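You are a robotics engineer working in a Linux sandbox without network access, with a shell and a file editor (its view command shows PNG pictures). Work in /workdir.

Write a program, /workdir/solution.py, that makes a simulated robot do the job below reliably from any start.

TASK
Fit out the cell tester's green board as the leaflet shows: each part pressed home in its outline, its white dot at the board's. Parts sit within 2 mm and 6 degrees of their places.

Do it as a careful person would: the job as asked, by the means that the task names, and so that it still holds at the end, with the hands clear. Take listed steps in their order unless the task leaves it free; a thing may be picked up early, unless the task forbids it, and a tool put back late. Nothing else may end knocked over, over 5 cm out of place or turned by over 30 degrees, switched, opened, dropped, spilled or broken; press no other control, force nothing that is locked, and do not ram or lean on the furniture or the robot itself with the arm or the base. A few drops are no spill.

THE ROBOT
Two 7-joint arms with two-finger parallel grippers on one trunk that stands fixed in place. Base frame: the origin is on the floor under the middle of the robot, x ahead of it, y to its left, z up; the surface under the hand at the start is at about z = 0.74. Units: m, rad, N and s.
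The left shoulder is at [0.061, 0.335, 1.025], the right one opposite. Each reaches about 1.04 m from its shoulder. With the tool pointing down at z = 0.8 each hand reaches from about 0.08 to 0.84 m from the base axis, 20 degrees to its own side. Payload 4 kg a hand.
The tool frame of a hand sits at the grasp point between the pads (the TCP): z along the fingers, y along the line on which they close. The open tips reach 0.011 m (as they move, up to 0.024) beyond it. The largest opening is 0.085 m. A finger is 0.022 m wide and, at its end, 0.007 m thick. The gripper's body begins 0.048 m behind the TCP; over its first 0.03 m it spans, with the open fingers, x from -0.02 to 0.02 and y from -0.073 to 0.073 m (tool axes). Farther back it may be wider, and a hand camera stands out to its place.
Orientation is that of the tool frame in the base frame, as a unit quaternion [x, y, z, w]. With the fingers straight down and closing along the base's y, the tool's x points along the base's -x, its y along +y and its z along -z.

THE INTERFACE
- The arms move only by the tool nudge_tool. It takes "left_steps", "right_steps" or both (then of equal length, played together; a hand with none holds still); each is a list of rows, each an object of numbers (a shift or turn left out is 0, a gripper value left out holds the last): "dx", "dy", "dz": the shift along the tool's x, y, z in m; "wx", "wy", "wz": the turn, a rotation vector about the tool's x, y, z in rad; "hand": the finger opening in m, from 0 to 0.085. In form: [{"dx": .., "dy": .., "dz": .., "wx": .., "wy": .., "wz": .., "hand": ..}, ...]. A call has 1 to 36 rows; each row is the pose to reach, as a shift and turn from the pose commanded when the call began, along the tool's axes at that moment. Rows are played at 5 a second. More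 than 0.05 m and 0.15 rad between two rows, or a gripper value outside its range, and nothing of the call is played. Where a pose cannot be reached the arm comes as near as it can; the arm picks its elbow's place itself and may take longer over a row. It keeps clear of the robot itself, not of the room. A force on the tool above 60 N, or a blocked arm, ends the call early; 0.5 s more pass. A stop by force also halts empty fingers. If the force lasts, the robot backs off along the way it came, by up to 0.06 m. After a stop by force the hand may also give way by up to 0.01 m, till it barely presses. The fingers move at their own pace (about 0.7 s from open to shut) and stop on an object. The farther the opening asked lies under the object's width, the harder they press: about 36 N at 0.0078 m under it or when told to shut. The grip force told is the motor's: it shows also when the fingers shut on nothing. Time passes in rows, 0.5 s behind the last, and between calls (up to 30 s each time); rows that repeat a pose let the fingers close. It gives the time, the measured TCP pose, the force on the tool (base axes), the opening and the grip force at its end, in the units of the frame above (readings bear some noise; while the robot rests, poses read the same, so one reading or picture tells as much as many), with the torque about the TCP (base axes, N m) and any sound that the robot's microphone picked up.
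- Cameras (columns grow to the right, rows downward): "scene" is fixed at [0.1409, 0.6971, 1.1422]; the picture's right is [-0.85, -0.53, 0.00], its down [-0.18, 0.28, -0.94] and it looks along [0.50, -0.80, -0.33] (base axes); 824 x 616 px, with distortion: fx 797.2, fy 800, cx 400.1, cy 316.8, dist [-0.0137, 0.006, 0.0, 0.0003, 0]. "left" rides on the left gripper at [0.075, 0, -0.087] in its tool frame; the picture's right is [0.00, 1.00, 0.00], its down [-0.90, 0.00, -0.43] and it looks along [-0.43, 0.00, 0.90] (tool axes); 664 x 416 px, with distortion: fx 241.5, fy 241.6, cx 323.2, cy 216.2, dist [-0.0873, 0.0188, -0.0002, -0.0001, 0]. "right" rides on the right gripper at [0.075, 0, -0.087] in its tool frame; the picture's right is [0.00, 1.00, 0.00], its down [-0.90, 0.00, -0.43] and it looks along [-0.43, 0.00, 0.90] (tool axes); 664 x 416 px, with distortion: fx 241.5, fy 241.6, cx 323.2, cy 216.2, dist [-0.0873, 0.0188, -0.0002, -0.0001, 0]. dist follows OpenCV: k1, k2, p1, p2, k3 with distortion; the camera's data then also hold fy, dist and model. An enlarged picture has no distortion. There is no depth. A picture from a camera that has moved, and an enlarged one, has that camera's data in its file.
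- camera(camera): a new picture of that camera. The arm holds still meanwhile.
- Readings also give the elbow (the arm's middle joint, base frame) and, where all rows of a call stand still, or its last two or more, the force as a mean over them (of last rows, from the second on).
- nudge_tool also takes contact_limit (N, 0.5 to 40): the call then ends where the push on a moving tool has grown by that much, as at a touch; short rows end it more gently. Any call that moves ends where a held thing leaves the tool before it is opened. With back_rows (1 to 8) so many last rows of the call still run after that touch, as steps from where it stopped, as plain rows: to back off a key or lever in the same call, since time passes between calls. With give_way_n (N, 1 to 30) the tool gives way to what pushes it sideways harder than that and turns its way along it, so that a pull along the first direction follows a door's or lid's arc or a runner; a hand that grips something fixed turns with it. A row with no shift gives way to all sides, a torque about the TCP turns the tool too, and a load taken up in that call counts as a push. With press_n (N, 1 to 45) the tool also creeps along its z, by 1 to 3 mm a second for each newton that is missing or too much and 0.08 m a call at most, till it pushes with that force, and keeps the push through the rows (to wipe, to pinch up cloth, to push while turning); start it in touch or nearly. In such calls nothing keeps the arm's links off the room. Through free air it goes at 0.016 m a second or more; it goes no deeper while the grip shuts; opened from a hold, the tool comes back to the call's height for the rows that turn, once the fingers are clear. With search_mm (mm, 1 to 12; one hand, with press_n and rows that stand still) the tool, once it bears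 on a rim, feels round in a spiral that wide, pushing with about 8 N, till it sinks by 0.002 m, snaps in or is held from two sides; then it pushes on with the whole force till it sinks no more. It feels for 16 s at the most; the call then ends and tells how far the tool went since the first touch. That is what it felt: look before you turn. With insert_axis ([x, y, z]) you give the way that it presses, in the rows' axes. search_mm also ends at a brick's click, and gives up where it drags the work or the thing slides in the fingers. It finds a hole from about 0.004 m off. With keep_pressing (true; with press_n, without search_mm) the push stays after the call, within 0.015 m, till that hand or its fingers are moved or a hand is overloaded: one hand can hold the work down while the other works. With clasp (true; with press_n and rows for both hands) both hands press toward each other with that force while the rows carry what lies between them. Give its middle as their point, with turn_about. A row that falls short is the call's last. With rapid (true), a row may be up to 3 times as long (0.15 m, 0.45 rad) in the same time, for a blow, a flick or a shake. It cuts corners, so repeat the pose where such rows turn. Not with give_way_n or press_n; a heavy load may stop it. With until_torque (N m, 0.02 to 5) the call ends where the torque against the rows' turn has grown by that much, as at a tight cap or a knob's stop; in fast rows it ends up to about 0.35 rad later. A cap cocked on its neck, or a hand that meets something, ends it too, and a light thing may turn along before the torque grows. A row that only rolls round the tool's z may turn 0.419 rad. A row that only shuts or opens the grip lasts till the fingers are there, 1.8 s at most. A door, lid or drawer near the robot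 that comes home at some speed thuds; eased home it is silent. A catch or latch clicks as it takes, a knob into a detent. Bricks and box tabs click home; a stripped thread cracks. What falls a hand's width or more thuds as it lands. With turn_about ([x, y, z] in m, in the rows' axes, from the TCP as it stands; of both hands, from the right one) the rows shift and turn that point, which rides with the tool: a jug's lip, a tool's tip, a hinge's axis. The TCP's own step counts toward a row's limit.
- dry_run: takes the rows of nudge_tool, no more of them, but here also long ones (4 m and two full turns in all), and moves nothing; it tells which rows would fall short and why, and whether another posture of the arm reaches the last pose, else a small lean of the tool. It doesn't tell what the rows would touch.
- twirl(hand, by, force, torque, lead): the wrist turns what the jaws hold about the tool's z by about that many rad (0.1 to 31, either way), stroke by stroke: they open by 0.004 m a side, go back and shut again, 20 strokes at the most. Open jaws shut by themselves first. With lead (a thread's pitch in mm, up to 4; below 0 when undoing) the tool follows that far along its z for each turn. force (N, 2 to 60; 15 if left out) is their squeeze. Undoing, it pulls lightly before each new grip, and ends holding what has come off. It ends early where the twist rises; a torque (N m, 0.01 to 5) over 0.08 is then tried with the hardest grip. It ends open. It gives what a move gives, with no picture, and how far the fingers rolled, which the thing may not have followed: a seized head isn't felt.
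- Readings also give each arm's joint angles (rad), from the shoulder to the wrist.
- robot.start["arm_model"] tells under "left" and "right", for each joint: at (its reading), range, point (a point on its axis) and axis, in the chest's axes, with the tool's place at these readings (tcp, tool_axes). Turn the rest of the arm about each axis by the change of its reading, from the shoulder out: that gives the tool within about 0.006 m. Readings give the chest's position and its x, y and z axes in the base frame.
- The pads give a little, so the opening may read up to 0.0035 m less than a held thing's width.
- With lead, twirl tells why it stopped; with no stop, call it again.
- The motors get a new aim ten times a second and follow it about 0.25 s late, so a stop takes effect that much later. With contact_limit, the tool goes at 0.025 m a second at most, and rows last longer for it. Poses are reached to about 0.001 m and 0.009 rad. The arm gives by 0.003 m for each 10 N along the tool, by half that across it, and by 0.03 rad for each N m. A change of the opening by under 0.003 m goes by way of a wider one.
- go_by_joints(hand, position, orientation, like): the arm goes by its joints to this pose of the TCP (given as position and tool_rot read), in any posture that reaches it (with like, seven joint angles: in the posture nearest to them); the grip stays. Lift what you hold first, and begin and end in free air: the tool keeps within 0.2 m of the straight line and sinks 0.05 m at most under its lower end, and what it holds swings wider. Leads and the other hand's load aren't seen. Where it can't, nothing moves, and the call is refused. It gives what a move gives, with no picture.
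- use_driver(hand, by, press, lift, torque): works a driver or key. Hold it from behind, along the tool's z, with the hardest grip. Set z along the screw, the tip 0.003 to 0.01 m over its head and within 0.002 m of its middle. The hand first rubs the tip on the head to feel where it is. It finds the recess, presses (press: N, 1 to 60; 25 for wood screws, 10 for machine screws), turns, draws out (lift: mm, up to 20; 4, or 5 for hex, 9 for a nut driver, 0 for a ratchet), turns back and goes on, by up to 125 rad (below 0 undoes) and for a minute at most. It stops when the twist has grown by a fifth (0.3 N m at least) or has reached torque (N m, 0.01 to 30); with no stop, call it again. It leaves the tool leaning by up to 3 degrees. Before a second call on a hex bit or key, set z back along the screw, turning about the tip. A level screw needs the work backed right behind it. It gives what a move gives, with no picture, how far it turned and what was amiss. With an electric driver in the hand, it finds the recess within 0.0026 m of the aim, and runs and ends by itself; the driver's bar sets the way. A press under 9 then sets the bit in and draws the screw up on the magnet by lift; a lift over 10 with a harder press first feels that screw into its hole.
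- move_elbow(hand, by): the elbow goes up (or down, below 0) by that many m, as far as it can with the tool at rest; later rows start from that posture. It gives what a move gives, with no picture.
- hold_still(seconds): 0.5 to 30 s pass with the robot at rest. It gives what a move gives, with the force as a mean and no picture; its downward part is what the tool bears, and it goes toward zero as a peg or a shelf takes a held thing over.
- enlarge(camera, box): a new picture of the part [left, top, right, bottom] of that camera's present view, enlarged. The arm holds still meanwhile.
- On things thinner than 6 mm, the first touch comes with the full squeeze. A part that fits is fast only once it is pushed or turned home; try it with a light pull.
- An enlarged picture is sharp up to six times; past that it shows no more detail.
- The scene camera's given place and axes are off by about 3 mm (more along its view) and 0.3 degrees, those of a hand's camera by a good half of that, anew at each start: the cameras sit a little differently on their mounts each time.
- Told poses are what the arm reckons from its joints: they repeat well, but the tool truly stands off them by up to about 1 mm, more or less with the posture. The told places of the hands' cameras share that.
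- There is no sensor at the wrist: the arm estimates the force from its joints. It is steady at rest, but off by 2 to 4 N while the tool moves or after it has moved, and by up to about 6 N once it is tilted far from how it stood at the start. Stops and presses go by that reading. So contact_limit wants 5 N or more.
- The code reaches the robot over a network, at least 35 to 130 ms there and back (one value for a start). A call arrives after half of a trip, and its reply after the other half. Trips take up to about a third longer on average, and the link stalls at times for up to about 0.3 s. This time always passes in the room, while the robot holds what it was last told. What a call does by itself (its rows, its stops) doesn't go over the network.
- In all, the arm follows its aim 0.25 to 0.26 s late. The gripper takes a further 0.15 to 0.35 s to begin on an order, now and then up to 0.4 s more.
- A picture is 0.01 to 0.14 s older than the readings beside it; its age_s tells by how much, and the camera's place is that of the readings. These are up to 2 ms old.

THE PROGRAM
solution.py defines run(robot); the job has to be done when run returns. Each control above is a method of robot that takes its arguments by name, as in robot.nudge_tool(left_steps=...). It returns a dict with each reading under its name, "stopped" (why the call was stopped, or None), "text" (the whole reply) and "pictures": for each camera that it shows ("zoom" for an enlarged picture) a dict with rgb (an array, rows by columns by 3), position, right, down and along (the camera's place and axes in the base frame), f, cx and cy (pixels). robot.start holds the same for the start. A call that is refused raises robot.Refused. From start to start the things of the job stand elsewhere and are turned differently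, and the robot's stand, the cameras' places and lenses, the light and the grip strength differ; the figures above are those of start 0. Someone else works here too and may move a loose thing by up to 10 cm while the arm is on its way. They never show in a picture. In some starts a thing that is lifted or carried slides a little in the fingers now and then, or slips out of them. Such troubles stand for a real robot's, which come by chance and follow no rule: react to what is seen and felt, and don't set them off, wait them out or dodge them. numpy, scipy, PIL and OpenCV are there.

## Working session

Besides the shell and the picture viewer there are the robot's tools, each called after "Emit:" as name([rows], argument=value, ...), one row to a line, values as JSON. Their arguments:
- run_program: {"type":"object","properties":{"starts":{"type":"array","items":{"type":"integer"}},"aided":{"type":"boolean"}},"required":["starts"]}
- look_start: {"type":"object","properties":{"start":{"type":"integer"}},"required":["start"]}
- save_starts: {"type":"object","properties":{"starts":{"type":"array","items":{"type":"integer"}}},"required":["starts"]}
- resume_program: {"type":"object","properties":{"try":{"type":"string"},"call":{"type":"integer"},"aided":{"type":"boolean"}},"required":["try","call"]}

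Start 0 reads:
t: 0.0
left_position: [0.4488, 0.1001, 1.0435]
left_tool_rot: [0.0, 1.0, 0.0, 0.0]
left_wrist_force: [0.0, 0.0, 0.0]
left_ft_torque: [0.0, 0.0, 0.0]
left_gripper_width: 0.0852
left_gripper_force: 0.0
left_joint angles: [0.239, 0.387, -0.436, 1.422, 0.164, 1.367, 2.461]
left_elbow: [0.213, 0.299, 1.415]
right_position: [0.4785, -0.2586, 1.0665]
right_tool_rot: [0.0, 1.0, 0.001, 0.001]
right_wrist_force: [0.0, 0.0, 0.0]
right_ft_torque: [0.0, 0.0, 0.0]
right_gripper_width: 0.0852
right_gripper_force: 0.1
right_joint angles: [-0.595, 0.571, -1.307, 1.442, 0.548, 1.538, 2.456]
right_elbow: [0.2378, -0.4631, 1.3819]
chest position: [-0.0, -0.0002, 1.0248]
chest axes: [[1.0, 0.0004, 0.0], [-0.0004, 1.0, 0.0], [0.0, 0.0, 1.0]]
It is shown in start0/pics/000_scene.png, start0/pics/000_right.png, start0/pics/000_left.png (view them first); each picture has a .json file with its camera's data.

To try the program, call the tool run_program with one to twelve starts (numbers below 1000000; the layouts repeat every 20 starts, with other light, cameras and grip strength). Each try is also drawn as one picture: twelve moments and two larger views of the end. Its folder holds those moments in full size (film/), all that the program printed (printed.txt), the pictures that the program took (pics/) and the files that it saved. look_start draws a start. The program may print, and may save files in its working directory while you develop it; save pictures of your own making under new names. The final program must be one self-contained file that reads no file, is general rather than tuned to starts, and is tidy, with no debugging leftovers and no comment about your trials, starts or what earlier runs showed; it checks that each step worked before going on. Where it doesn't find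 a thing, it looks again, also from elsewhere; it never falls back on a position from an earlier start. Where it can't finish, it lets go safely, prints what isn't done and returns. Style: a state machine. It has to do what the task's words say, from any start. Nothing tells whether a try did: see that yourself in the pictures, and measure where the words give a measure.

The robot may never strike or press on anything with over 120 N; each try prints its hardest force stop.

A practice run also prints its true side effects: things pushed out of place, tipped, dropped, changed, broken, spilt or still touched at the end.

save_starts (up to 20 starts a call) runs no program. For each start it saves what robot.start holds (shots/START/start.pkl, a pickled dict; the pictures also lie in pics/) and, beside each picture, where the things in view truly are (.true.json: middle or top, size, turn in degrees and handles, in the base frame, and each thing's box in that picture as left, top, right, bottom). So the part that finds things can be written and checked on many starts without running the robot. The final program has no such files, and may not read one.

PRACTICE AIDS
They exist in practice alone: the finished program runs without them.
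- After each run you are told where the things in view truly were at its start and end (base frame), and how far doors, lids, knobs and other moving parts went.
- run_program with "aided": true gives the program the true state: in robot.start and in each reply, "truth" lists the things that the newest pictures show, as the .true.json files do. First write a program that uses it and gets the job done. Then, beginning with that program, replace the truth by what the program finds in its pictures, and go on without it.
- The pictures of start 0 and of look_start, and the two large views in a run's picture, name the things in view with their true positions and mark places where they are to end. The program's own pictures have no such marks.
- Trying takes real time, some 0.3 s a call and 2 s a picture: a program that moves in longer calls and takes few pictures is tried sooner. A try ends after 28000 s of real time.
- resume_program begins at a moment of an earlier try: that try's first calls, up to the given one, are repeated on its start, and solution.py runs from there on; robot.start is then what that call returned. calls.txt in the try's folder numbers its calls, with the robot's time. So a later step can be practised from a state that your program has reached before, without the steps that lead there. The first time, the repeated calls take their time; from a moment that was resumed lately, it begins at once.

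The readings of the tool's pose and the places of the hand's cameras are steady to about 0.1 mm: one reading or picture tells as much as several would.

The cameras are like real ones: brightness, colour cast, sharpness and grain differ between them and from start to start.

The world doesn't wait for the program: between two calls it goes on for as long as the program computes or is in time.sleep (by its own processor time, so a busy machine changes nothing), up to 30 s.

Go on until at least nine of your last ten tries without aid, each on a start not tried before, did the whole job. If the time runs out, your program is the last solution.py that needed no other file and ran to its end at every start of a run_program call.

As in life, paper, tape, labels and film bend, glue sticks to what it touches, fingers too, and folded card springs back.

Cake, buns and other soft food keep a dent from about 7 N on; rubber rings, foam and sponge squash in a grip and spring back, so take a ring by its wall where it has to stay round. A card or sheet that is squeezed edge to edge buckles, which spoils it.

```bash
cd /workdir; ls -laR . | head -50; cat start0/pics/*.json; nproc; free -g; python3 -V
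```

```text
.:
total 16
drwxr-xr-x  4 agent agent 4096 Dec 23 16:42 .
drwxr-xr-x 22 root  root  4096 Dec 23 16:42 ..
drwxr-xr-x  2 agent agent 4096 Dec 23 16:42 pics
drwxr-xr-x  3 agent agent 4096 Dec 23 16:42 start0

./pics:
total 8
drwxr-xr-x 2 agent agent 4096 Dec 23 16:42 .
drwxr-xr-x 4 agent agent 4096 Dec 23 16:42 ..

./start0:
total 12
drwxr-xr-x 3 agent agent 4096 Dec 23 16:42 .
drwxr-xr-x 4 agent agent 4096 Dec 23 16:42 ..
drwxr-xr-x 2 agent agent 4096 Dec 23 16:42 pics

./start0/pics:
total 1408
drwxr-xr-x 2 agent agent   4096 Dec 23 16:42 .
drwxr-xr-x 3 agent agent   4096 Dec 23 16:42 ..
-rw-r--r-- 1 agent agent    275 Jan  1  1970 000_left.json
-rw-r--r-- 1 agent agent 386765 Jan  1  1970 000_left.png
-rw-r--r-- 1 agent agent    276 Jan  1  1970 000_right.json
-rw-r--r-- 1 agent agent 371539 Jan  1  1970 000_right.png
-rw-r--r-- 1 agent agent    273 Jan  1  1970 000_scene.json
-rw-r--r-- 1 agent agent 658150 Jan  1  1970 000_scene.png
{"position": [0.373, 0.0991, 1.1308], "right": [-0.0026, 1.0, -0.0016], "down": [0.9025, 0.003, 0.4307], "along": [0.4307, -0.0003, -0.9025], "f": 241.5, "cx": 323.2, "cy": 216.2, "fy": 241.6, "dist": [-0.0873, 0.0188, -0.0002, -0.0001, 0], "model": "radial", "age_s": 0.103}{"position": [0.4029, -0.2592, 1.1536], "right": [-0.0011, 1.0, -0.0007], "down": [0.902, 0.0012, 0.4318], "along": [0.4318, -0.0001, -0.902], "f": 241.5, "cx": 323.2, "cy": 216.2, "fy": 241.6, "dist": [-0.0873, 0.0188, -0.0002, -0.0001, 0], "model": "radial", "age_s": 0.119}{"position": [0.1409, 0.6971, 1.1422], "right": [-0.8458, -0.5335, 0.0], "down": [-0.1759, 0.2789, -0.9441], "along": [0.5037, -0.7985, -0.3298], "f": 797.2, "cx": 400.1, "cy": 316.8, "fy": 800.0, "dist": [-0.0137, 0.006, 0.0, 0.0003, 0], "model": "radial", "age_s": 0.121}2
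               total        used        free      shared  buff/cache   available
Mem:               3           0           3           0           0           3
Swap:              0           0           0
Python 3.13.15
```

View /workdir/start0/pics/000_scene.png

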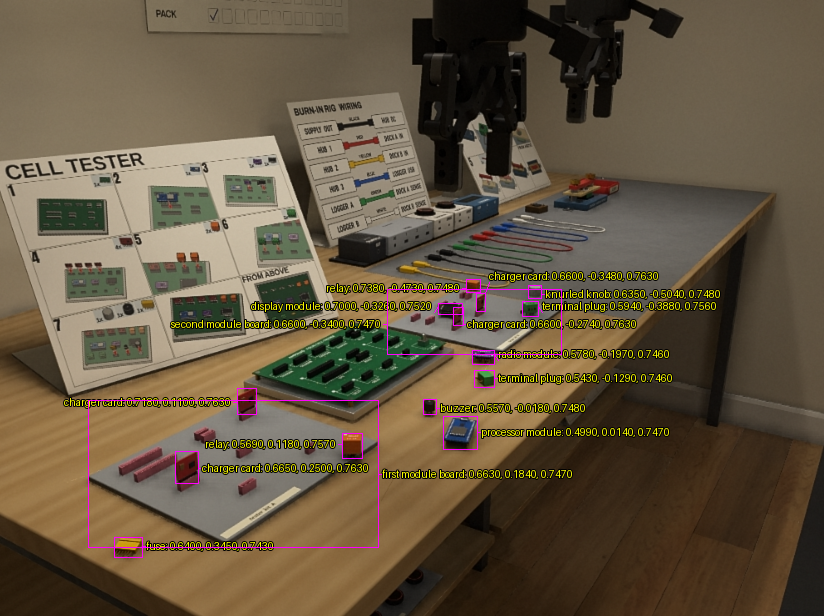

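View /workdir/start0/pics/000_right.png

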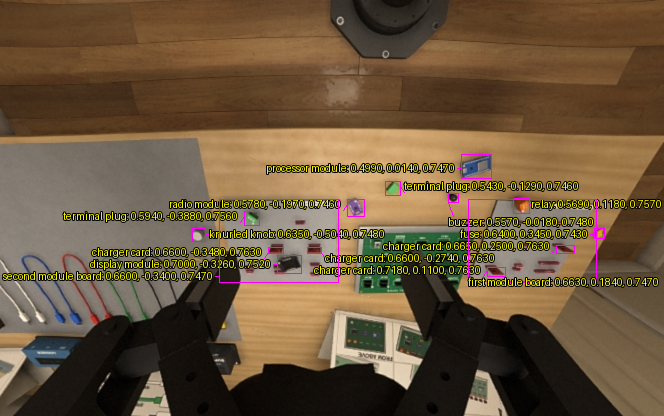

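View /workdir/start0/pics/000_left.png

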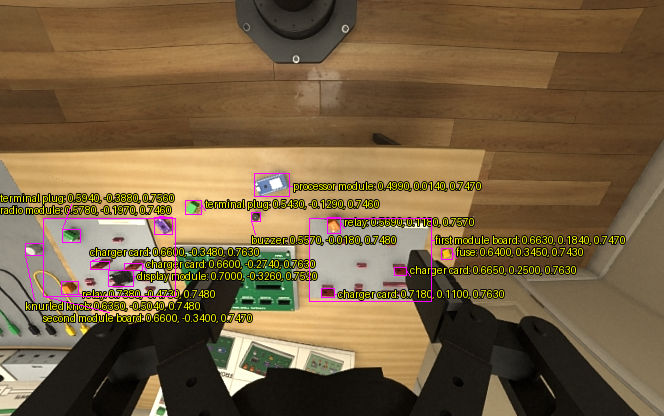

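Emit:
save_starts(starts=[0,1,2,3,4,5,6,7,8,9,10,11,12,13,14,15,16,17,18,19])

```text
shots/0: start.pkl, pics/000_scene.true.json, pics/000_right.true.json, pics/000_left.true.json
shots/1: start.pkl, pics/000_scene.true.json, pics/000_right.true.json, pics/000_left.true.json
shots/2: start.pkl, pics/000_scene.true.json, pics/000_right.true.json, pics/000_left.true.json
shots/3: start.pkl, pics/000_scene.true.json, pics/000_right.true.json, pics/000_left.true.json
shots/4: start.pkl, pics/000_scene.true.json, pics/000_right.true.json, pics/000_left.true.json
shots/5: start.pkl, pics/000_scene.true.json, pics/000_right.true.json, pics/000_left.true.json
shots/6: start.pkl, pics/000_scene.true.json, pics/000_right.true.json, pics/000_left.true.json
shots/7: start.pkl, pics/000_scene.true.json, pics/000_right.true.json, pics/000_left.true.json
shots/8: start.pkl, pics/000_scene.true.json, pics/000_right.true.json, pics/000_left.true.json
shots/9: start.pkl, pics/000_scene.true.json, pics/000_right.true.json, pics/000_left.true.json
shots/10: start.pkl, pics/000_scene.true.json, pics/000_right.true.json, pics/000_left.true.json
shots/11: start.pkl, pics/000_scene.true.json, pics/000_right.true.json, pics/000_left.true.json
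shots/12: start.pkl, pics/000_scene.true.json, pics/000_right.true.json, pics/000_left.true.json
shots/13: start.pkl, pics/000_scene.true.json, pics/000_right.true.json, pics/000_left.true.json
shots/14: start.pkl, pics/000_scene.true.json, pics/000_right.true.json, pics/000_left.true.json
shots/15: start.pkl, pics/000_scene.true.json, pics/000_right.true.json, pics/000_left.true.json
shots/16: start.pkl, pics/000_scene.true.json, pics/000_right.true.json, pics/000_left.true.json
shots/17: start.pkl, pics/000_scene.true.json, pics/000_right.true.json, pics/000_left.true.json
shots/18: start.pkl, pics/000_scene.true.json, pics/000_right.true.json, pics/000_left.true.json
shots/19: start.pkl, pics/000_scene.true.json, pics/000_right.true.json, pics/000_left.true.json
```

Emit:
look_start(start=1)

```text
t: 0.0
left_position: [0.4987, 0.2163, 1.0572]
left_tool_rot: [-0.001, 1.0, -0.001, 0.001]
left_wrist_force: [0.0, 0.0, 0.0]
left_ft_torque: [0.0, 0.0, 0.0]
left_gripper_width: 0.0851
left_gripper_force: 0.1
left_joint angles: [-0.045, 0.384, -0.447, 1.384, 0.164, 1.408, 2.742]
left_elbow: [0.215, 0.3432, 1.4159]
right_position: [0.5013, -0.2104, 1.0438]
right_tool_rot: [0.0, 1.0, 0.0, 0.0]
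right_wrist_force: [0.0, 0.0, 0.0]
right_ft_torque: [0.0, 0.0, 0.0]
right_gripper_width: 0.0851
right_gripper_force: 0.2
right_joint angles: [-0.293, 0.51, -0.916, 1.395, 0.401, 1.429, 2.527]
right_elbow: [0.25, -0.3959, 1.3949]
chest position: [-0.0002, 0.0, 1.0247]
chest axes: [[1.0, 0.0004, 0.0], [-0.0004, 1.0, 0.0], [0.0, 0.0, 1.0]]
pictures: runs/002_start1/pics/000_scene.png, runs/002_start1/pics/000_right.png, runs/002_start1/pics/000_left.png
```

```bash
cd /workdir; ls shots/0 shots/0/pics runs/*; cat shots/0/pics/000_scene.true.json; python3 -c "
import pickle
d=pickle.load(open('shots/0/start.pkl','rb'))
for k,v in d.items():
    if k!='pictures': print(k,':',v)
for k,v in d['pictures'].items(): print(k,{a:(b if a!='rgb' else b.shape) for a,b in v.items()})
"; pip list 2>/dev/null
```

```text
runs/002_start1:
pics

shots/0:
pics
start.pkl

shots/0/pics:
000_left.json
000_left.png
000_left.true.json
000_right.json
000_right.png
000_right.true.json
000_scene.json
000_scene.png
000_scene.true.json
{"time_s": 0.0, "things": [{"name": "processor module", "centre": [0.499, 0.014, 0.747], "size": [0.052, 0.027, 0.013], "yaw": 107.0, "tilt": 0, "foot_top_z": [0.74, 0.753], "box": [443, 416, 477, 449]}, {"name": "relay", "centre": [0.569, 0.118, 0.757], "size": [0.019, 0.016, 0.022], "yaw": -147.0, "tilt": 0, "foot_top_z": [0.746, 0.767], "box": [342, 433, 362, 458]}, {"name": "charger card", "centre": [0.718, 0.11, 0.763], "size": [0.026, 0.004, 0.028], "yaw": -92.0, "tilt": 0, "foot_top_z": [0.749, 0.777], "box": [237, 388, 256, 414]}, {"name": "charger card", "centre": [0.665, 0.25, 0.763], "size": [0.026, 0.004, 0.028], "yaw": -92.0, "tilt": 0, "foot_top_z": [0.749, 0.777], "box": [175, 451, 198, 483]}, {"name": "terminal plug", "centre": [0.543, -0.129, 0.746],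 "size": [0.02, 0.013, 0.02], "yaw": -38.0, "tilt": 90, "foot_top_z": [0.74, 0.753], "box": [474, 370, 494, 387]}, {"name": "fuse", "centre": [0.64, 0.345, 0.743], "size": [0.019, 0.006, 0.019], "yaw": 25.0, "tilt": 86, "foot_top_z": [0.739, 0.746], "box": [114, 537, 142, 557]}, {"name": "buzzer", "centre": [0.557, -0.018, 0.748], "size": [0.014, 0.014, 0.016], "yaw": 26.0, "tilt": 0, "foot_top_z": [0.74, 0.756], "box": [423, 399, 436, 414]}, {"name": "display module", "centre": [0.7, -0.326, 0.752], "size": [0.042, 0.03, 0.012], "yaw": 108.0, "tilt": 1, "foot_top_z": [0.746, 0.759], "box": [438, 303, 462, 314]}, {"name": "radio module", "centre": [0.578, -0.197, 0.746], "size": [0.03, 0.02, 0.012], "yaw": 25.0, "tilt": 0, "foot_top_z": [0.74, 0.752], "box": [472, 350, 494, 364]}, {"name": "relay", "centre": [0.738, -0.473, 0.748], "size": [0.019, 0.016, 0.022], "yaw": -176.0, "tilt": 90, "foot_top_z": [0.74, 0.755], "box": [466, 279, 480, 292]}, {"name": "charger card", "centre": [0.66, -0.274, 0.763], "size": [0.026, 0.004, 0.028], "yaw": -90.0, "tilt": 4, "foot_top_z": [0.749, 0.777], "box": [453, 307, 463, 325]}, {"name": "charger card", "centre": [0.66, -0.348, 0.763], "size": [0.026, 0.004, 0.028], "yaw": -90.0, "tilt": 4, "foot_top_z": [0.749, 0.777], "box": [476, 293, 485, 311]}, {"name": "terminal plug", "centre": [0.594, -0.388, 0.756], "size": [0.02, 0.013, 0.02], "yaw": -129.0, "tilt": 0, "foot_top_z": [0.746, 0.766], "box": [522, 301, 538, 316]}, {"name": "knurled knob", "centre": [0.635, -0.504, 0.748], "size": [0.02, 0.02, 0.016], "yaw": 164.0, "tilt": 0, "foot_top_z": [0.74, 0.756], "box": [528, 285, 541, 298]}, {"name": "first module board", "centre": [0.663, 0.184, 0.747], "size": [0.22, 0.19, 0.015], "yaw": -92.0, "tilt": 0, "foot_top_z": [0.74, 0.755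], "box": [88, 400, 378, 547]}, {"name": "second module board", "centre": [0.66, -0.34, 0.747], "size": [0.22, 0.19, 0.015], "yaw": -90.0, "tilt": 0, "foot_top_z": [0.74, 0.755], "box": [387, 289, 561, 354]}]}stopped : None
text : t: 0.0
left_position: [0.4488, 0.1001, 1.0435]
left_tool_rot: [0.0, 1.0, 0.0, 0.0]
left_wrist_force: [0.0, 0.0, 0.0]
left_ft_torque: [0.0, 0.0, 0.0]
left_gripper_width: 0.0852
left_gripper_force: 0.0
left_joint angles: [0.239, 0.387, -0.436, 1.422, 0.164, 1.367, 2.461]
left_elbow: [0.213, 0.299, 1.415]
right_position: [0.4785, -0.2586, 1.0665]
right_tool_rot: [0.0, 1.0, 0.001, 0.001]
right_wrist_force: [0.0, 0.0, 0.0]
right_ft_torque: [0.0, 0.0, 0.0]
right_gripper_width: 0.0852
right_gripper_force: 0.1
right_joint angles: [-0.595, 0.571, -1.307, 1.442, 0.548, 1.538, 2.456]
right_elbow: [0.2378, -0.4631, 1.3819]
chest position: [-0.0, -0.0002, 1.0248]
chest axes: [[1.0, 0.0004, 0.0], [-0.0004, 1.0, 0.0], [0.0, 0.0, 1.0]]
t : 0.0
left_position : [0.4488, 0.1001, 1.0435]
left_tool_rot : [0.0, 1.0, 0.0, 0.0]
left_wrist_force : [0.0, 0.0, 0.0]
left_ft_torque : [0.0, 0.0, 0.0]
left_gripper_width : 0.0852
left_gripper_force : 0.0
left_joint angles : [0.239, 0.387, -0.436, 1.422, 0.164, 1.367, 2.461]
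left_elbow : [0.213, 0.299, 1.415]
right_position : [0.4785, -0.2586, 1.0665]
right_tool_rot : [0.0, 1.0, 0.001, 0.001]
right_wrist_force : [0.0, 0.0, 0.0]
right_ft_torque : [0.0, 0.0, 0.0]
right_gripper_width : 0.0852
right_gripper_force : 0.1
right_joint angles : [-0.595, 0.571, -1.307, 1.442, 0.548, 1.538, 2.456]
right_elbow : [0.2378, -0.4631, 1.3819]
chest position : [-0.0, -0.0002, 1.0248]
chest axes : [[1.0, 0.0004, 0.0], [-0.0004, 1.0, 0.0], [0.0, 0.0, 1.0]]
arm_model : {'left': {'at': [0.23946, 0.38711, -0.43581, 1.42262, 0.16336, 1.36729, 2.46144], 'range': [[-3.05433, 3.05433], [-2.19911, 2.19911], [-3.05433, 3.05433], [0.03491, 2.53073], [-3.05433, 3.05433], [-2.04204, 2.04204], [-3.05433, 3.05433]], 'point': [[0.06, 0.33, -0.1284], [0.0613, 0.3352, 0.0], [0.1399, 0.3226, 0.1948], [0.2133, 0.2987, 0.3906], [0.3683, 0.1654, 0.3496], [0.4489, 0.1, 0.3282], [0.4488, 0.0999, 0.1607]], 'axis': [[0.0, 0.0, -1.0], [0.2371, 0.9715, 0.0], [0.3668, -0.0895, 0.926], [0.5947, 0.788, -0.1594], [0.7617, -0.6157, -0.2019], [0.6286, 0.7777, 0.0], [0.0002, -0.0002, -1.0]], 'slides': [False, False, False, False, False, False, False], 'tcp': [0.4488, 0.0998, 0.0187], 'tool_axes': [[-1.0, -0.0004, -0.0002], [-0.0004, 1.0, -0.0002], [0.0002, -0.0002, -1.0]]}, 'right': {'at': [-0.59428, 0.57002, -1.30778, 1.44164, 0.54873, 1.53833, 2.45533], 'range': [[-3.05433, 3.05433], [-2.19911, 2.19911], [-3.05433, 3.05433], [0.03491, 2.53073], [-3.05433, 3.05433], [-2.04204, 2.04204], [-3.05433, 3.05433]], 'point': [[0.06, -0.33, -0.1284], [0.057, -0.3345, 0.0], [0.1475, -0.4033, 0.1771], [0.2382, -0.4626, 0.3576], [0.3961, -0.3264, 0.3545], [0.4779, -0.2592, 0.3512], [0.478, -0.2589, 0.1838]], 'axis': [[0.0, 0.0, 1.0], [0.56, 0.8285, 0.0], [-0.4471, 0.3022, -0.8419], [-0.528, 0.6706, 0.5211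], [-0.7736, -0.6329, 0.0307], [-0.6332, 0.774, -0.0003], [-0.0016, -0.0009, 1.0]], 'slides': [False, False, False, False, False, False, False], 'tcp': [0.4783, -0.2588, 0.0417], 'tool_axes': [[-1.0, 0.0006, -0.0016], [0.0006, 1.0, 0.0009], [0.0016, 0.0009, -1.0]]}}
scene {'position': array([0.1409, 0.6971, 1.1422]), 'right': array([-0.8458, -0.5335,  0.    ]), 'down': array([-0.1759,  0.2789, -0.9441]), 'along': array([ 0.5037, -0.7985, -0.3298]), 'f': 797.2, 'cx': 400.1, 'cy': 316.8, 'fy': 800.0, 'dist': array([-0.0137,  0.006 ,  0.    ,  0.0003,  0.    ]), 'model': 'radial', 'age_s': 0.121, 'rgb': (616, 824, 3)}
right {'position': array([ 0.4029, -0.2592,  1.1536]), 'right': array([-1.1e-03,  1.0e+00, -7.0e-04]), 'down': array([0.902 , 0.0012, 0.4318]), 'along': array([ 4.318e-01, -1.000e-04, -9.020e-01]), 'f': 241.5, 'cx': 323.2, 'cy': 216.2, 'fy': 241.6, 'dist': array([-0.0873,  0.0188, -0.0002, -0.0001,  0.    ]), 'model': 'radial', 'age_s': 0.119, 'rgb': (416, 664, 3)}
left {'position': array([0.373 , 0.0991, 1.1308]), 'right': array([-0.0026,  1.    , -0.0016]), 'down': array([0.9025, 0.003 , 0.4307]), 'along': array([ 4.307e-01, -3.000e-04, -9.025e-01]), 'f': 241.5, 'cx': 323.2, 'cy': 216.2, 'fy': 241.6, 'dist': array([-0.0873,  0.0188, -0.0002, -0.0001,  0.    ]), 'model': 'radial', 'age_s': 0.103, 'rgb': (416, 664, 3)}
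```

View /workdir/runs/002_start1/pics/000_scene.png

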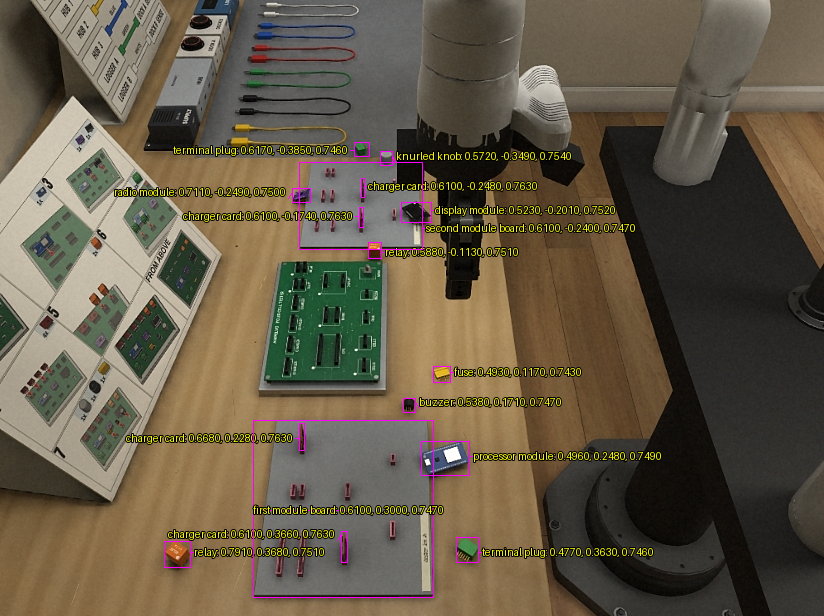

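```bash
cd /workdir; python3 - <<'E'
import json,glob
for s in range(20):
    th={}
    for c in ['scene','left','right']:
        for t in json.load(open(f'shots/{s}/pics/000_{c}.true.json'))['things']:
            th[(t['name'],tuple(t['centre']))]=t
    print('--- start',s, json.load(open(f'shots/{s}/pics/000_scene.json'))['position'])
    for k in sorted(th):
        t=th[k]; print('  %-20s'%t['name'],t['centre'],t['yaw'],t['tilt'],t['foot_top_z'],{a:b for a,b in t.items() if a not in('name','centre','yaw','tilt','foot_top_z','box','size')} or '')
E
```

```text
--- start 0 [0.1409, 0.6971, 1.1422]
  buzzer               [0.557, -0.018, 0.748] 26.0 0 [0.74, 0.756] 
  charger card         [0.66, -0.348, 0.763] -90.0 4 [0.749, 0.777] 
  charger card         [0.66, -0.274, 0.763] -90.0 4 [0.749, 0.777] 
  charger card         [0.665, 0.25, 0.763] -92.0 0 [0.749, 0.777] 
  charger card         [0.718, 0.11, 0.763] -92.0 0 [0.749, 0.777] 
  display module       [0.7, -0.326, 0.752] 108.0 1 [0.746, 0.759] 
  first module board   [0.663, 0.184, 0.747] -92.0 0 [0.74, 0.755] 
  fuse                 [0.64, 0.345, 0.743] 25.0 86 [0.739, 0.746] 
  knurled knob         [0.635, -0.504, 0.748] 164.0 0 [0.74, 0.756] 
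  processor module     [0.499, 0.014, 0.747] 107.0 0 [0.74, 0.753] 
  radio module         [0.578, -0.197, 0.746] 25.0 0 [0.74, 0.752] 
  relay                [0.569, 0.118, 0.757] -147.0 0 [0.746, 0.767] 
  relay                [0.738, -0.473, 0.748] -176.0 90 [0.74, 0.755] 
  second module board  [0.66, -0.34, 0.747] -90.0 0 [0.74, 0.755] 
  terminal plug        [0.543, -0.129, 0.746] -38.0 90 [0.74, 0.753] 
  terminal plug        [0.594, -0.388, 0.756] -129.0 0 [0.746, 0.766] 
--- start 1 [0.554, 0.7004, 1.5122]
  buzzer               [0.538, 0.171, 0.747] 175.0 90 [0.74, 0.754] 
  charger card         [0.61, -0.248, 0.763] -90.0 0 [0.749, 0.777] 
  charger card         [0.61, -0.174, 0.763] -90.0 0 [0.749, 0.777] 
  charger card         [0.61, 0.366, 0.763] -90.0 0 [0.749, 0.777] 
  charger card         [0.668, 0.228, 0.763] -90.0 0 [0.749, 0.777] 
  display module       [0.523, -0.201, 0.752] 123.0 0 [0.746, 0.758] 
  first module board   [0.61, 0.3, 0.747] -90.0 0 [0.74, 0.755] 
  fuse                 [0.493, 0.117, 0.743] 20.0 86 [0.739, 0.746] 
  knurled knob         [0.572, -0.349, 0.754] 33.0 0 [0.746, 0.762] 
  processor module     [0.496, 0.248, 0.749] -161.0 15 [0.74, 0.759] 
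  radio module         [0.711, -0.249, 0.75] 168.0 26 [0.737, 0.763] 
  relay                [0.588, -0.113, 0.751] -2.0 0 [0.74, 0.761] 
  relay                [0.791, 0.368, 0.751] -31.0 0 [0.74, 0.761] 
  second module board  [0.61, -0.24, 0.747] -90.0 0 [0.74, 0.755] 
  terminal plug        [0.477, 0.363, 0.746] -34.0 90 [0.74, 0.753] 
  terminal plug        [0.617, -0.385, 0.746] 114.0 90 [0.74, 0.753] 
--- start 2 [0.0218, -0.8516, 1.0731]
  buzzer               [0.709, 0.222, 0.748] -86.0 0 [0.74, 0.756] 
  charger card         [0.61, -0.398, 0.763] -90.0 0 [0.749, 0.777] 
  charger card         [0.61, -0.324, 0.763] -90.0 0 [0.749, 0.777] 
  charger card         [0.61, 0.216, 0.763] -90.0 0 [0.749, 0.777] 
  charger card         [0.668, 0.078, 0.763] -90.0 0 [0.749, 0.777] 
  display module       [0.512, -0.373, 0.749] 98.0 14 [0.74, 0.758] 
  first module board   [0.61, 0.15, 0.747] -90.0 0 [0.74, 0.755] 
  fuse                 [0.53, 0.136, 0.748] 14.0 86 [0.745, 0.752] 
  knurled knob         [0.677, -0.511, 0.751] -7.0 20 [0.739, 0.763] 
  processor module     [0.734, 0.279, 0.747] 58.0 0 [0.74, 0.753] 
  radio module         [0.487, -0.108, 0.746] 69.0 0 [0.74, 0.752] 
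  relay                [0.553, 0.012, 0.748] -21.0 90 [0.74, 0.755] 
  relay                [0.629, -0.542, 0.751] -33.0 0 [0.74, 0.761] 
  second module board  [0.61, -0.39, 0.747] -90.0 0 [0.74, 0.755] 
  terminal plug        [0.463, 0.007, 0.746] 160.0 90 [0.74, 0.753] 
  terminal plug        [0.55, -0.253, 0.746] -74.0 90 [0.74, 0.753] 
--- start 3 [0.3329, -0.8281, 1.429]
  buzzer               [0.601, 0.255, 0.748] -10.0 0 [0.74, 0.756] 
  charger card         [0.587, 0.209, 0.763] -88.0 0 [0.749, 0.777] 
  charger card         [0.598, -0.407, 0.763] -92.0 0 [0.749, 0.777] 
  charger card         [0.601, -0.333, 0.763] -92.0 0 [0.749, 0.777] 
  charger card         [0.65, 0.073, 0.763] -88.0 0 [0.749, 0.777] 
  display module       [0.685, -0.355, 0.753] -117.0 8 [0.744, 0.763] 
  first module board   [0.589, 0.143, 0.747] -88.0 0 [0.74, 0.755] 
  fuse                 [0.576, 0.102, 0.748] 175.0 86 [0.745, 0.752] 
  green main board     [0.65, -0.12, 0.759] -90.0 0 [0.74, 0.778] 
  knurled knob         [0.631, -0.425, 0.754] 131.0 0 [0.746, 0.762] 
  processor module     [0.541, 0.286, 0.747] 7.0 0 [0.74, 0.753] 
  radio module         [0.516, -0.192, 0.746] -173.0 0 [0.74, 0.752] 
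  relay                [0.451, -0.19, 0.751] -14.0 0 [0.74, 0.761] 
  relay                [0.745, -0.475, 0.751] -71.0 0 [0.74, 0.761] 
  terminal plug        [0.425, -0.136, 0.746] -38.0 90 [0.74, 0.753] 
  terminal plug        [0.529, -0.103, 0.746] -151.0 90 [0.74, 0.753] 
--- start 4 [0.319, 0.9429, 1.1141]
  buzzer               [0.77, 0.443, 0.748] 121.0 0 [0.74, 0.756] 
  charger card         [0.66, -0.248, 0.763] -90.0 0 [0.749, 0.777] 
  charger card         [0.66, -0.174, 0.763] -90.0 0 [0.749, 0.777] 
  charger card         [0.66, 0.366, 0.763] -90.0 0 [0.749, 0.777] 
  charger card         [0.718, 0.228, 0.763] -90.0 0 [0.749, 0.777] 
  display module       [0.53, -0.28, 0.746] 81.0 0 [0.74, 0.752] 
  fuse                 [0.642, 0.204, 0.748] -134.0 86 [0.745, 0.752] 
  green main board     [0.7, 0.03, 0.759] -90.0 0 [0.74, 0.778] 
  knurled knob         [0.502, -0.181, 0.748] 172.0 0 [0.74, 0.756] 
  processor module     [0.618, 0.427, 0.749] -42.0 15 [0.74, 0.759] 
  radio module         [0.648, -0.334, 0.752] 5.0 0 [0.746, 0.758] 
  relay                [0.553, 0.299, 0.751] -74.0 0 [0.74, 0.761] 
  relay                [0.64, -0.388, 0.751] -79.0 0 [0.74, 0.761] 
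  second module board  [0.66, -0.24, 0.747] -90.0 0 [0.74, 0.755] 
  terminal plug        [0.589, -0.245, 0.752] 70.0 90 [0.746, 0.759] 
  terminal plug        [0.697, 0.274, 0.752] 178.0 90 [0.746, 0.759] 
--- start 5 [0.484, -0.0995, 1.8188]
  buzzer               [0.654, 0.02, 0.748] 12.0 0 [0.74, 0.756] 
  charger card         [0.722, -0.403, 0.763] -92.0 0 [0.749, 0.777] 
  charger card         [0.724, -0.329, 0.763] -92.0 0 [0.749, 0.777] 
  charger card         [0.724, 0.231, 0.763] -92.0 0 [0.749, 0.777] 
  charger card         [0.778, 0.091, 0.763] -92.0 0 [0.749, 0.777] 
  display module       [0.559, -0.285, 0.746] 27.0 0 [0.74, 0.752] 
  first module board   [0.722, 0.165, 0.747] -92.0 0 [0.74, 0.755] 
  fuse                 [0.609, -0.032, 0.743] 132.0 86 [0.739, 0.746] 
  knurled knob         [0.718, -0.365, 0.754] -89.0 0 [0.746, 0.762] 
  processor module     [0.552, 0.172, 0.747] 74.0 0 [0.74, 0.753] 
  radio module         [0.861, -0.365, 0.746] 78.0 0 [0.74, 0.752] 
  relay                [0.574, -0.397, 0.751] 62.0 0 [0.74, 0.761] 
  relay                [0.619, 0.05, 0.751] -158.0 0 [0.74, 0.761] 
  terminal plug        [0.635, -0.093, 0.746] 13.0 90 [0.74, 0.753] 
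  terminal plug        [0.688, 0.165, 0.752] -58.0 90 [0.746, 0.759] 
--- start 6 [0.2376, -0.8121, 1.1264]
  buzzer               [0.481, -0.102, 0.748] 100.0 0 [0.74, 0.756] 
  charger card         [0.595, -0.269, 0.763] -87.0 0 [0.749, 0.777] 
  charger card         [0.599, -0.343, 0.763] -87.0 0 [0.749, 0.777] 
  charger card         [0.61, 0.266, 0.763] -90.0 0 [0.749, 0.777] 
  charger card         [0.668, 0.128, 0.763] -90.0 0 [0.749, 0.777] 
  display module       [0.527, -0.284, 0.753] 33.0 6 [0.745, 0.762] 
  fuse                 [0.679, 0.231, 0.748] -13.0 86 [0.745, 0.752] 
  green main board     [0.65, -0.07, 0.759] -90.0 0 [0.74, 0.778] 
  knurled knob         [0.454, -0.28, 0.748] 177.0 0 [0.74, 0.756] 
  processor module     [0.509, 0.036, 0.747] 17.0 0 [0.74, 0.753] 
  radio module         [0.509, -0.023, 0.746] -138.0 0 [0.74, 0.752] 
  relay                [0.62, 0.334, 0.748] -39.0 90 [0.74, 0.755] 
  relay                [0.735, -0.347, 0.751] -149.0 0 [0.74, 0.761] 
  second module board  [0.598, -0.335, 0.747] -87.0 0 [0.74, 0.755] 
  terminal plug        [0.522, -0.075, 0.746] 80.0 90 [0.74, 0.753] 
  terminal plug        [0.731, 0.307, 0.746] 102.0 90 [0.74, 0.753] 
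--- start 7 [0.2365, 0.8628, 1.059]
  buzzer               [0.475, 0.155, 0.754] -135.0 0 [0.746, 0.762] 
  charger card         [0.56, -0.298, 0.763] -90.0 0 [0.749, 0.777] 
  charger card         [0.56, -0.224, 0.763] -90.0 0 [0.749, 0.777] 
  charger card         [0.56, 0.316, 0.763] -90.0 0 [0.749, 0.777] 
  charger card         [0.618, 0.178, 0.763] -90.0 0 [0.749, 0.777] 
  display module       [0.555, -0.46, 0.746] -89.0 0 [0.74, 0.752] 
  first module board   [0.56, 0.25, 0.747] -90.0 0 [0.74, 0.755] 
  fuse                 [0.541, 0.395, 0.743] -6.0 86 [0.739, 0.746] 
  green main board     [0.6, -0.02, 0.759] -90.0 0 [0.74, 0.778] 
  knurled knob         [0.692, -0.223, 0.748] -126.0 0 [0.74, 0.756] 
  processor module     [0.645, 0.373, 0.749] 124.0 15 [0.74, 0.759] 
  radio module         [0.67, -0.272, 0.746] 129.0 0 [0.74, 0.752] 
  relay                [0.44, 0.086, 0.751] 62.0 0 [0.74, 0.761] 
  relay                [0.442, -0.242, 0.751] 75.0 0 [0.74, 0.761] 
  terminal plug        [0.544, 0.287, 0.752] 139.0 90 [0.746, 0.759] 
  terminal plug        [0.612, -0.258, 0.752] 160.0 90 [0.746, 0.759] 
--- start 8 [0.1761, -0.607, 1.3679]
  buzzer               [0.531, 0.145, 0.748] -140.0 0 [0.74, 0.756] 
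  charger card         [0.618, 0.368, 0.763] -87.0 0 [0.749, 0.777] 
  charger card         [0.623, -0.191, 0.763] -87.0 0 [0.749, 0.777] 
  charger card         [0.627, -0.265, 0.763] -87.0 0 [0.749, 0.777] 
  charger card         [0.684, 0.234, 0.763] -87.0 0 [0.749, 0.777] 
  display module       [0.455, -0.085, 0.746] 26.0 0 [0.74, 0.752] 
  first module board   [0.622, 0.302, 0.747] -87.0 0 [0.74, 0.755] 
  fuse                 [0.658, 0.45, 0.743] -160.0 86 [0.739, 0.746] 
  green main board     [0.65, 0.03, 0.759] -90.0 0 [0.74, 0.778] 
  knurled knob         [0.521, -0.139, 0.749] -150.0 90 [0.736, 0.762] 
  processor module     [0.591, 0.209, 0.753] -139.0 0 [0.746, 0.759] 
  radio module         [0.617, -0.328, 0.752] 147.0 0 [0.746, 0.758] 
  relay                [0.595, -0.117, 0.748] 178.0 90 [0.74, 0.755] 
  relay                [0.778, 0.221, 0.751] 94.0 0 [0.74, 0.761] 
  terminal plug        [0.529, -0.04, 0.746] 165.0 90 [0.74, 0.753] 
  terminal plug        [0.602, 0.323, 0.752] -76.0 90 [0.746, 0.759] 
--- start 9 [0.2967, -0.8383, 1.2089]
  buzzer               [0.641, 0.455, 0.748] 53.0 0 [0.74, 0.756] 
  charger card         [0.56, -0.248, 0.763] -90.0 0 [0.749, 0.777] 
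  charger card         [0.56, -0.174, 0.763] -90.0 0 [0.749, 0.777] 
  charger card         [0.561, 0.364, 0.763] -92.0 0 [0.749, 0.777] 
  charger card         [0.614, 0.224, 0.763] -92.0 0 [0.749, 0.777] 
  display module       [0.424, -0.133, 0.746] -9.0 0 [0.74, 0.752] 
  fuse                 [0.465, 0.198, 0.748] -123.0 86 [0.745, 0.752] 
  green main board     [0.6, 0.03, 0.759] -90.0 0 [0.74, 0.778] 
  knurled knob         [0.453, -0.007, 0.748] 39.0 0 [0.74, 0.756] 
  processor module     [0.703, 0.259, 0.747] -120.0 0 [0.74, 0.753] 
  radio module         [0.599, -0.368, 0.746] 85.0 0 [0.74, 0.752] 
  relay                [0.468, 0.25, 0.757] 179.0 0 [0.746, 0.767] 
  relay                [0.536, -0.339, 0.757] 91.0 0 [0.746, 0.767] 
  second module board  [0.56, -0.24, 0.747] -90.0 0 [0.74, 0.755] 
  terminal plug        [0.44, 0.307, 0.746] 115.0 90 [0.74, 0.753] 
  terminal plug        [0.694, -0.229, 0.746] 129.0 90 [0.74, 0.753] 
--- start 10 [0.1423, 0.0439, 1.8036]
  buzzer               [0.689, 0.29, 0.748] -34.0 0 [0.74, 0.756] 
  charger card         [0.556, 0.344, 0.763] -90.0 0 [0.749, 0.777] 
  charger card         [0.562, -0.283, 0.763] -94.0 0 [0.749, 0.777] 
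  charger card         [0.567, -0.209, 0.763] -94.0 0 [0.749, 0.777] 
  charger card         [0.614, 0.206, 0.763] -90.0 0 [0.749, 0.777] 
  display module       [0.435, -0.107, 0.746] 38.0 0 [0.74, 0.752] 
  fuse                 [0.388, 0.3, 0.743] 116.0 86 [0.739, 0.746] 
  green main board     [0.6, -0.02, 0.759] -90.0 0 [0.74, 0.778] 
  knurled knob         [0.593, -0.295, 0.754] -85.0 0 [0.746, 0.762] 
  processor module     [0.702, 0.147, 0.747] 54.0 0 [0.74, 0.753] 
  radio module         [0.491, -0.443, 0.746] 82.0 0 [0.74, 0.752] 
  relay                [0.442, -0.426, 0.751] 84.0 0 [0.74, 0.761] 
  relay                [0.647, 0.223, 0.757] 125.0 0 [0.746, 0.767] 
  second module board  [0.562, -0.275, 0.747] -94.0 0 [0.74, 0.755] 
  terminal plug        [0.555, 0.158, 0.75] -117.0 0 [0.74, 0.76] 
  terminal plug        [0.7, -0.325, 0.746] -4.0 90 [0.74, 0.753] 
--- start 11 [0.2976, -0.8104, 1.357]
  buzzer               [0.652, 0.316, 0.748] 115.0 0 [0.74, 0.756] 
  charger card         [0.56, 0.266, 0.763] -90.0 0 [0.749, 0.777] 
  charger card         [0.576, -0.264, 0.763] -89.0 0 [0.749, 0.777] 
  charger card         [0.577, -0.338, 0.763] -89.0 0 [0.749, 0.777] 
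  charger card         [0.618, 0.128, 0.763] -90.0 0 [0.749, 0.777] 
  display module       [0.513, -0.423, 0.752] 48.0 0 [0.746, 0.758] 
  first module board   [0.56, 0.2, 0.747] -90.0 0 [0.74, 0.755] 
  fuse                 [0.633, 0.089, 0.748] -55.0 100 [0.74, 0.756] 
  green main board     [0.6, -0.07, 0.759] -90.0 0 [0.74, 0.778] 
  knurled knob         [0.459, -0.121, 0.748] -175.0 0 [0.74, 0.756] 
  processor module     [0.46, 0.22, 0.752] -156.0 12 [0.739, 0.764] 
  radio module         [0.407, -0.212, 0.746] 57.0 0 [0.74, 0.752] 
  relay                [0.439, 0.322, 0.751] 112.0 0 [0.74, 0.761] 
  relay                [0.736, -0.277, 0.751] 172.0 0 [0.74, 0.761] 
  terminal plug        [0.445, -0.075, 0.746] -24.0 90 [0.74, 0.753] 
  terminal plug        [0.543, -0.211, 0.747] -164.0 90 [0.74, 0.753] 
--- start 12 [0.1739, -0.6616, 1.5073]
  buzzer               [0.606, 0.329, 0.748] -160.0 0 [0.74, 0.756] 
  charger card         [0.537, -0.377, 0.763] -90.0 0 [0.749, 0.777] 
  charger card         [0.537, -0.303, 0.763] -90.0 0 [0.749, 0.777] 
  charger card         [0.561, 0.254, 0.763] -89.0 0 [0.749, 0.777] 
  charger card         [0.62, 0.116, 0.763] -89.0 0 [0.749, 0.777] 
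  display module       [0.466, -0.163, 0.746] -14.0 0 [0.74, 0.752] 
  first module board   [0.561, 0.188, 0.747] -89.0 0 [0.74, 0.755] 
  fuse                 [0.48, -0.1, 0.743] -59.0 86 [0.739, 0.746] 
  green main board     [0.6, -0.07, 0.759] -90.0 0 [0.74, 0.778] 
  knurled knob         [0.705, -0.275, 0.748] -4.0 0 [0.74, 0.756] 
  processor module     [0.546, 0.307, 0.749] -151.0 15 [0.74, 0.759] 
  radio module         [0.73, -0.031, 0.746] 98.0 0 [0.74, 0.752] 
  relay                [0.415, 0.059, 0.751] -1.0 0 [0.74, 0.761] 
  relay                [0.548, -0.436, 0.757] -66.0 0 [0.746, 0.767] 
  terminal plug        [0.387, -0.207, 0.746] 91.0 90 [0.74, 0.753] 
  terminal plug        [0.437, 0.213, 0.746] 82.0 90 [0.74, 0.753] 
--- start 13 [0.1573, 0.7322, 1.2638]
  buzzer               [0.471, -0.138, 0.748] -138.0 0 [0.74, 0.756] 
  charger card         [0.555, -0.331, 0.763] -90.0 0 [0.749, 0.777] 
  charger card         [0.555, -0.257, 0.763] -90.0 0 [0.749, 0.777] 
  charger card         [0.56, 0.266, 0.763] -90.0 0 [0.749, 0.777] 
  charger card         [0.618, 0.128, 0.763] -90.0 0 [0.749, 0.777] 
  display module       [0.476, -0.357, 0.752] 180.0 0 [0.746, 0.758] 
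  fuse                 [0.581, 0.317, 0.749] 161.0 180 [0.74, 0.759] 
  knurled knob         [0.465, -0.098, 0.748] 130.0 0 [0.74, 0.756] 
  processor module     [0.697, 0.323, 0.747] -59.0 0 [0.74, 0.753] 
  radio module         [0.414, -0.256, 0.746] 46.0 0 [0.74, 0.752] 
  relay                [0.474, 0.286, 0.757] 4.0 0 [0.746, 0.767] 
  relay                [0.685, -0.283, 0.751] 157.0 0 [0.74, 0.761] 
  second module board  [0.555, -0.323, 0.747] -90.0 0 [0.74, 0.755] 
  terminal plug        [0.482, -0.062, 0.746] 33.0 90 [0.74, 0.753] 
  terminal plug        [0.656, -0.481, 0.746] -109.0 90 [0.74, 0.753] Traceback (most recent call last):
  File "<stdin>", line 9, in <module>
KeyError: 'yaw'
```

```bash
cd /workdir; python3 - <<'E'
import json,glob
for s in range(14,20):
    th={}
    for c in ['scene','left','right']:
        for t in json.load(open(f'shots/{s}/pics/000_{c}.true.json'))['things']:
            if 'centre' not in t: print(t); continue
            th[(t['name'],tuple(t['centre']))]=t
    print('--- start',s, json.load(open(f'shots/{s}/pics/000_scene.json'))['position'])
    for k in sorted(th):
        t=th[k]; print('  %-20s'%t['name'],t['centre'],t.get('yaw'),t.get('tilt'),t.get('foot_top_z'),{a:b for a,b in t.items() if a not in('name','centre','yaw','tilt','foot_top_z','box','size')} or '', t['size'] if 'green' in t['name'] else '')
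E
python3 - <<'E'
import pkgutil
print([m.name for m in pkgutil.iter_modules() if 'site-packages' in str(getattr(m.module_finder,'path',''))])
E
```

```text
--- start 14 [0.4082, 0.9299, 1.1235]
  buzzer               [0.462, -0.04, 0.748] 120.0 0 [0.74, 0.756]  
  charger card         [0.61, -0.248, 0.763] -90.0 0 [0.749, 0.777]  
  charger card         [0.61, -0.174, 0.763] -90.0 0 [0.749, 0.777]  
  charger card         [0.61, 0.366, 0.763] -90.0 0 [0.749, 0.777]  
  charger card         [0.668, 0.228, 0.763] -90.0 0 [0.749, 0.777]  
  display module       [0.573, -0.418, 0.746] 82.0 0 [0.74, 0.752]  
  fuse                 [0.596, 0.441, 0.743] -138.0 86 [0.739, 0.746]  
  green main board     [0.65, 0.03, 0.759] -90.0 0 [0.74, 0.778]  [0.236, 0.166, 0.038]
  knurled knob         [0.6, -0.317, 0.754] -152.0 0 [0.746, 0.762]  
  processor module     [0.736, 0.414, 0.747] -139.0 0 [0.74, 0.753]  
  radio module         [0.518, -0.042, 0.746] -164.0 0 [0.74, 0.752]  
  relay                [0.5, 0.007, 0.751] 18.0 0 [0.74, 0.761]  
  relay                [0.785, -0.037, 0.751] -127.0 0 [0.74, 0.761]  
  second module board  [0.61, -0.24, 0.747] -90.0 0 [0.74, 0.755]  
  terminal plug        [0.71, 0.236, 0.751] 5.0 91 [0.74, 0.762]  
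  terminal plug        [0.761, -0.208, 0.746] -66.0 90 [0.74, 0.753]  
--- start 15 [0.0722, 0.6647, 1.2246]
  buzzer               [0.581, 0.217, 0.754] 70.0 0 [0.746, 0.762]  
  charger card         [0.56, -0.348, 0.763] -90.0 0 [0.749, 0.777]  
  charger card         [0.56, -0.274, 0.763] -90.0 0 [0.749, 0.777]  
  charger card         [0.56, 0.266, 0.763] -90.0 0 [0.749, 0.777]  
  charger card         [0.618, 0.128, 0.763] -90.0 0 [0.749, 0.777]  
  display module       [0.614, -0.238, 0.752] -105.0 0 [0.746, 0.758]  
  first module board   [0.56, 0.2, 0.747] -90.0 0 [0.74, 0.755]  
  fuse                 [0.547, 0.181, 0.748] -91.0 86 [0.745, 0.752]  
  green main board     [0.6, -0.07, 0.759] -90.0 0 [0.74, 0.778]  [0.236, 0.166, 0.038]
  knurled knob         [0.441, -0.362, 0.748] 43.0 0 [0.74, 0.756]  
  processor module     [0.423, 0.061, 0.747] 106.0 0 [0.74, 0.753]  
  radio module         [0.7, -0.259, 0.746] 5.0 0 [0.74, 0.752]  
  relay                [0.553, -0.479, 0.751] -71.0 0 [0.74, 0.761]  
  relay                [0.586, 0.306, 0.757] -36.0 0 [0.746, 0.767]  
  terminal plug        [0.455, -0.102, 0.746] 157.0 90 [0.74, 0.753]  
  terminal plug        [0.709, 0.138, 0.746] 157.0 90 [0.74, 0.753]  
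--- start 16 [0.3013, -0.9245, 1.7263]
  buzzer               [0.617, 0.329, 0.748] -80.0 0 [0.74, 0.756]  
  charger card         [0.61, -0.348, 0.763] -90.0 0 [0.749, 0.777]  
  charger card         [0.61, -0.274, 0.763] -90.0 0 [0.749, 0.777]  
  charger card         [0.619, 0.242, 0.763] -90.0 0 [0.749, 0.777]  
  charger card         [0.677, 0.104, 0.763] -90.0 0 [0.749, 0.777]  
  display module       [0.749, -0.259, 0.746] -33.0 0 [0.74, 0.752]  
  first module board   [0.619, 0.176, 0.747] -90.0 0 [0.74, 0.755]  
  fuse                 [0.567, 0.113, 0.753] -19.0 116 [0.746, 0.76]  
  green main board     [0.65, -0.07, 0.759] -90.0 0 [0.74, 0.778]  [0.236, 0.166, 0.038]
  knurled knob         [0.528, -0.372, 0.754] 103.0 0 [0.746, 0.762]  
  processor module     [0.481, 0.168, 0.747] 83.0 0 [0.74, 0.753]  
  radio module         [0.442, -0.09, 0.746] 8.0 0 [0.74, 0.752]  
  relay                [0.46, -0.233, 0.751] 68.0 0 [0.74, 0.761]  
  relay                [0.501, 0.019, 0.751] -63.0 0 [0.74, 0.761]  
  terminal plug        [0.489, -0.048, 0.746] -178.0 90 [0.74, 0.753]  
  terminal plug        [0.637, -0.263, 0.752] -11.0 90 [0.746, 0.759]  
--- start 17 [0.0558, -0.7639, 1.2264]
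  buzzer               [0.594, 0.357, 0.748] 134.0 0 [0.74, 0.756]  
  charger card         [0.61, -0.348, 0.763] -90.0 0 [0.749, 0.777]  
  charger card         [0.61, -0.274, 0.763] -90.0 0 [0.749, 0.777]  
  charger card         [0.61, 0.266, 0.763] -90.0 0 [0.749, 0.777]  
  charger card         [0.668, 0.128, 0.763] -90.0 0 [0.749, 0.777]  
  display module       [0.453, -0.237, 0.746] -135.0 0 [0.74, 0.752]  
  fuse                 [0.71, 0.099, 0.746] 177.0 87 [0.739, 0.753]  
  green main board     [0.65, -0.07, 0.759] -90.0 0 [0.74, 0.778]  [0.236, 0.166, 0.038]
  knurled knob         [0.716, -0.357, 0.751] 55.0 22 [0.739, 0.763]  
  processor module     [0.57, 0.302, 0.753] 101.0 0 [0.746, 0.759]  
  radio module         [0.755, -0.265, 0.746] -163.0 0 [0.74, 0.752]  
  relay                [0.492, -0.131, 0.751] -167.0 0 [0.74, 0.761]  
  relay                [0.814, -0.336, 0.751] 111.0 0 [0.74, 0.761]  
  second module board  [0.61, -0.34, 0.747] -90.0 0 [0.74, 0.755]  
  terminal plug        [0.585, 0.166, 0.752] -4.0 90 [0.746, 0.759]  
  terminal plug        [0.641, -0.456, 0.751] -118.0 99 [0.74, 0.761]  
--- start 18 [0.1469, 0.0255, 1.7349]
  buzzer               [0.491, 0.381, 0.754] -76.0 0 [0.746, 0.762]  
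  charger card         [0.56, -0.198, 0.763] -90.0 0 [0.749, 0.777]  
  charger card         [0.56, -0.124, 0.763] -90.0 0 [0.749, 0.777]  
  charger card         [0.574, 0.453, 0.763] -93.0 0 [0.749, 0.777]  
  charger card         [0.624, 0.312, 0.763] -93.0 0 [0.749, 0.777]  
  display module       [0.644, -0.076, 0.749] -26.0 14 [0.74, 0.758]  
  first module board   [0.57, 0.387, 0.747] -93.0 0 [0.74, 0.755]  
  fuse                 [0.383, 0.017, 0.743] 121.0 86 [0.739, 0.746]  
  knurled knob         [0.532, -0.081, 0.754] -148.0 0 [0.746, 0.762]  
  processor module     [0.443, 0.208, 0.747] -17.0 0 [0.74, 0.753]  
  radio module         [0.465, 0.072, 0.746] 61.0 0 [0.74, 0.752]  
  relay                [0.455, 0.416, 0.751] -74.0 0 [0.74, 0.761]  
  relay                [0.68, -0.189, 0.749] 83.0 90 [0.74, 0.759]  
  second module board  [0.56, -0.19, 0.747] -90.0 0 [0.74, 0.755]  
  terminal plug        [0.457, -0.3, 0.747] 103.0 44 [0.736, 0.759]  
  terminal plug        [0.68, 0.3, 0.746] -80.0 90 [0.74, 0.753]  
--- start 19 [0.0652, 0.6628, 1.1957]
  buzzer               [0.501, 0.102, 0.748] 111.0 0 [0.74, 0.756]  
  charger card         [0.61, -0.298, 0.763] -90.0 0 [0.749, 0.777]  
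  charger card         [0.61, -0.224, 0.763] -90.0 0 [0.749, 0.777]  
  charger card         [0.61, 0.316, 0.763] -90.0 0 [0.749, 0.777]  
  charger card         [0.668, 0.178, 0.763] -90.0 0 [0.749, 0.777]  
  display module       [0.664, -0.279, 0.752] 98.0 2 [0.746, 0.759]  
  fuse                 [0.598, 0.279, 0.748] 104.0 86 [0.745, 0.752]  
  green main board     [0.65, -0.02, 0.759] -90.0 0 [0.74, 0.778]  [0.236, 0.166, 0.038]
  knurled knob         [0.473, -0.161, 0.748] -105.0 0 [0.74, 0.756]  
  processor module     [0.465, 0.331, 0.747] -175.0 0 [0.74, 0.753]  
  radio module         [0.592, -0.385, 0.752] 48.0 0 [0.746, 0.758]  
  relay                [0.483, -0.078, 0.751] 113.0 0 [0.74, 0.761]  
  relay                [0.685, 0.28, 0.757] 152.0 0 [0.746, 0.767]  
  second module board  [0.61, -0.29, 0.747] -90.0 0 [0.74, 0.755]  
  terminal plug        [0.521, -0.359, 0.752] 1.0 90 [0.746, 0.759]  
  terminal plug        [0.642, 0.309, 0.752] 92.0 90 [0.746, 0.759]  
['OpenGL', 'PIL', 'absl', 'etils', 'fsspec', 'glfw', 'importlib_resources', 'mujoco', 'numpy', 'scipy', 'typing_extensions', 'zipp']
```

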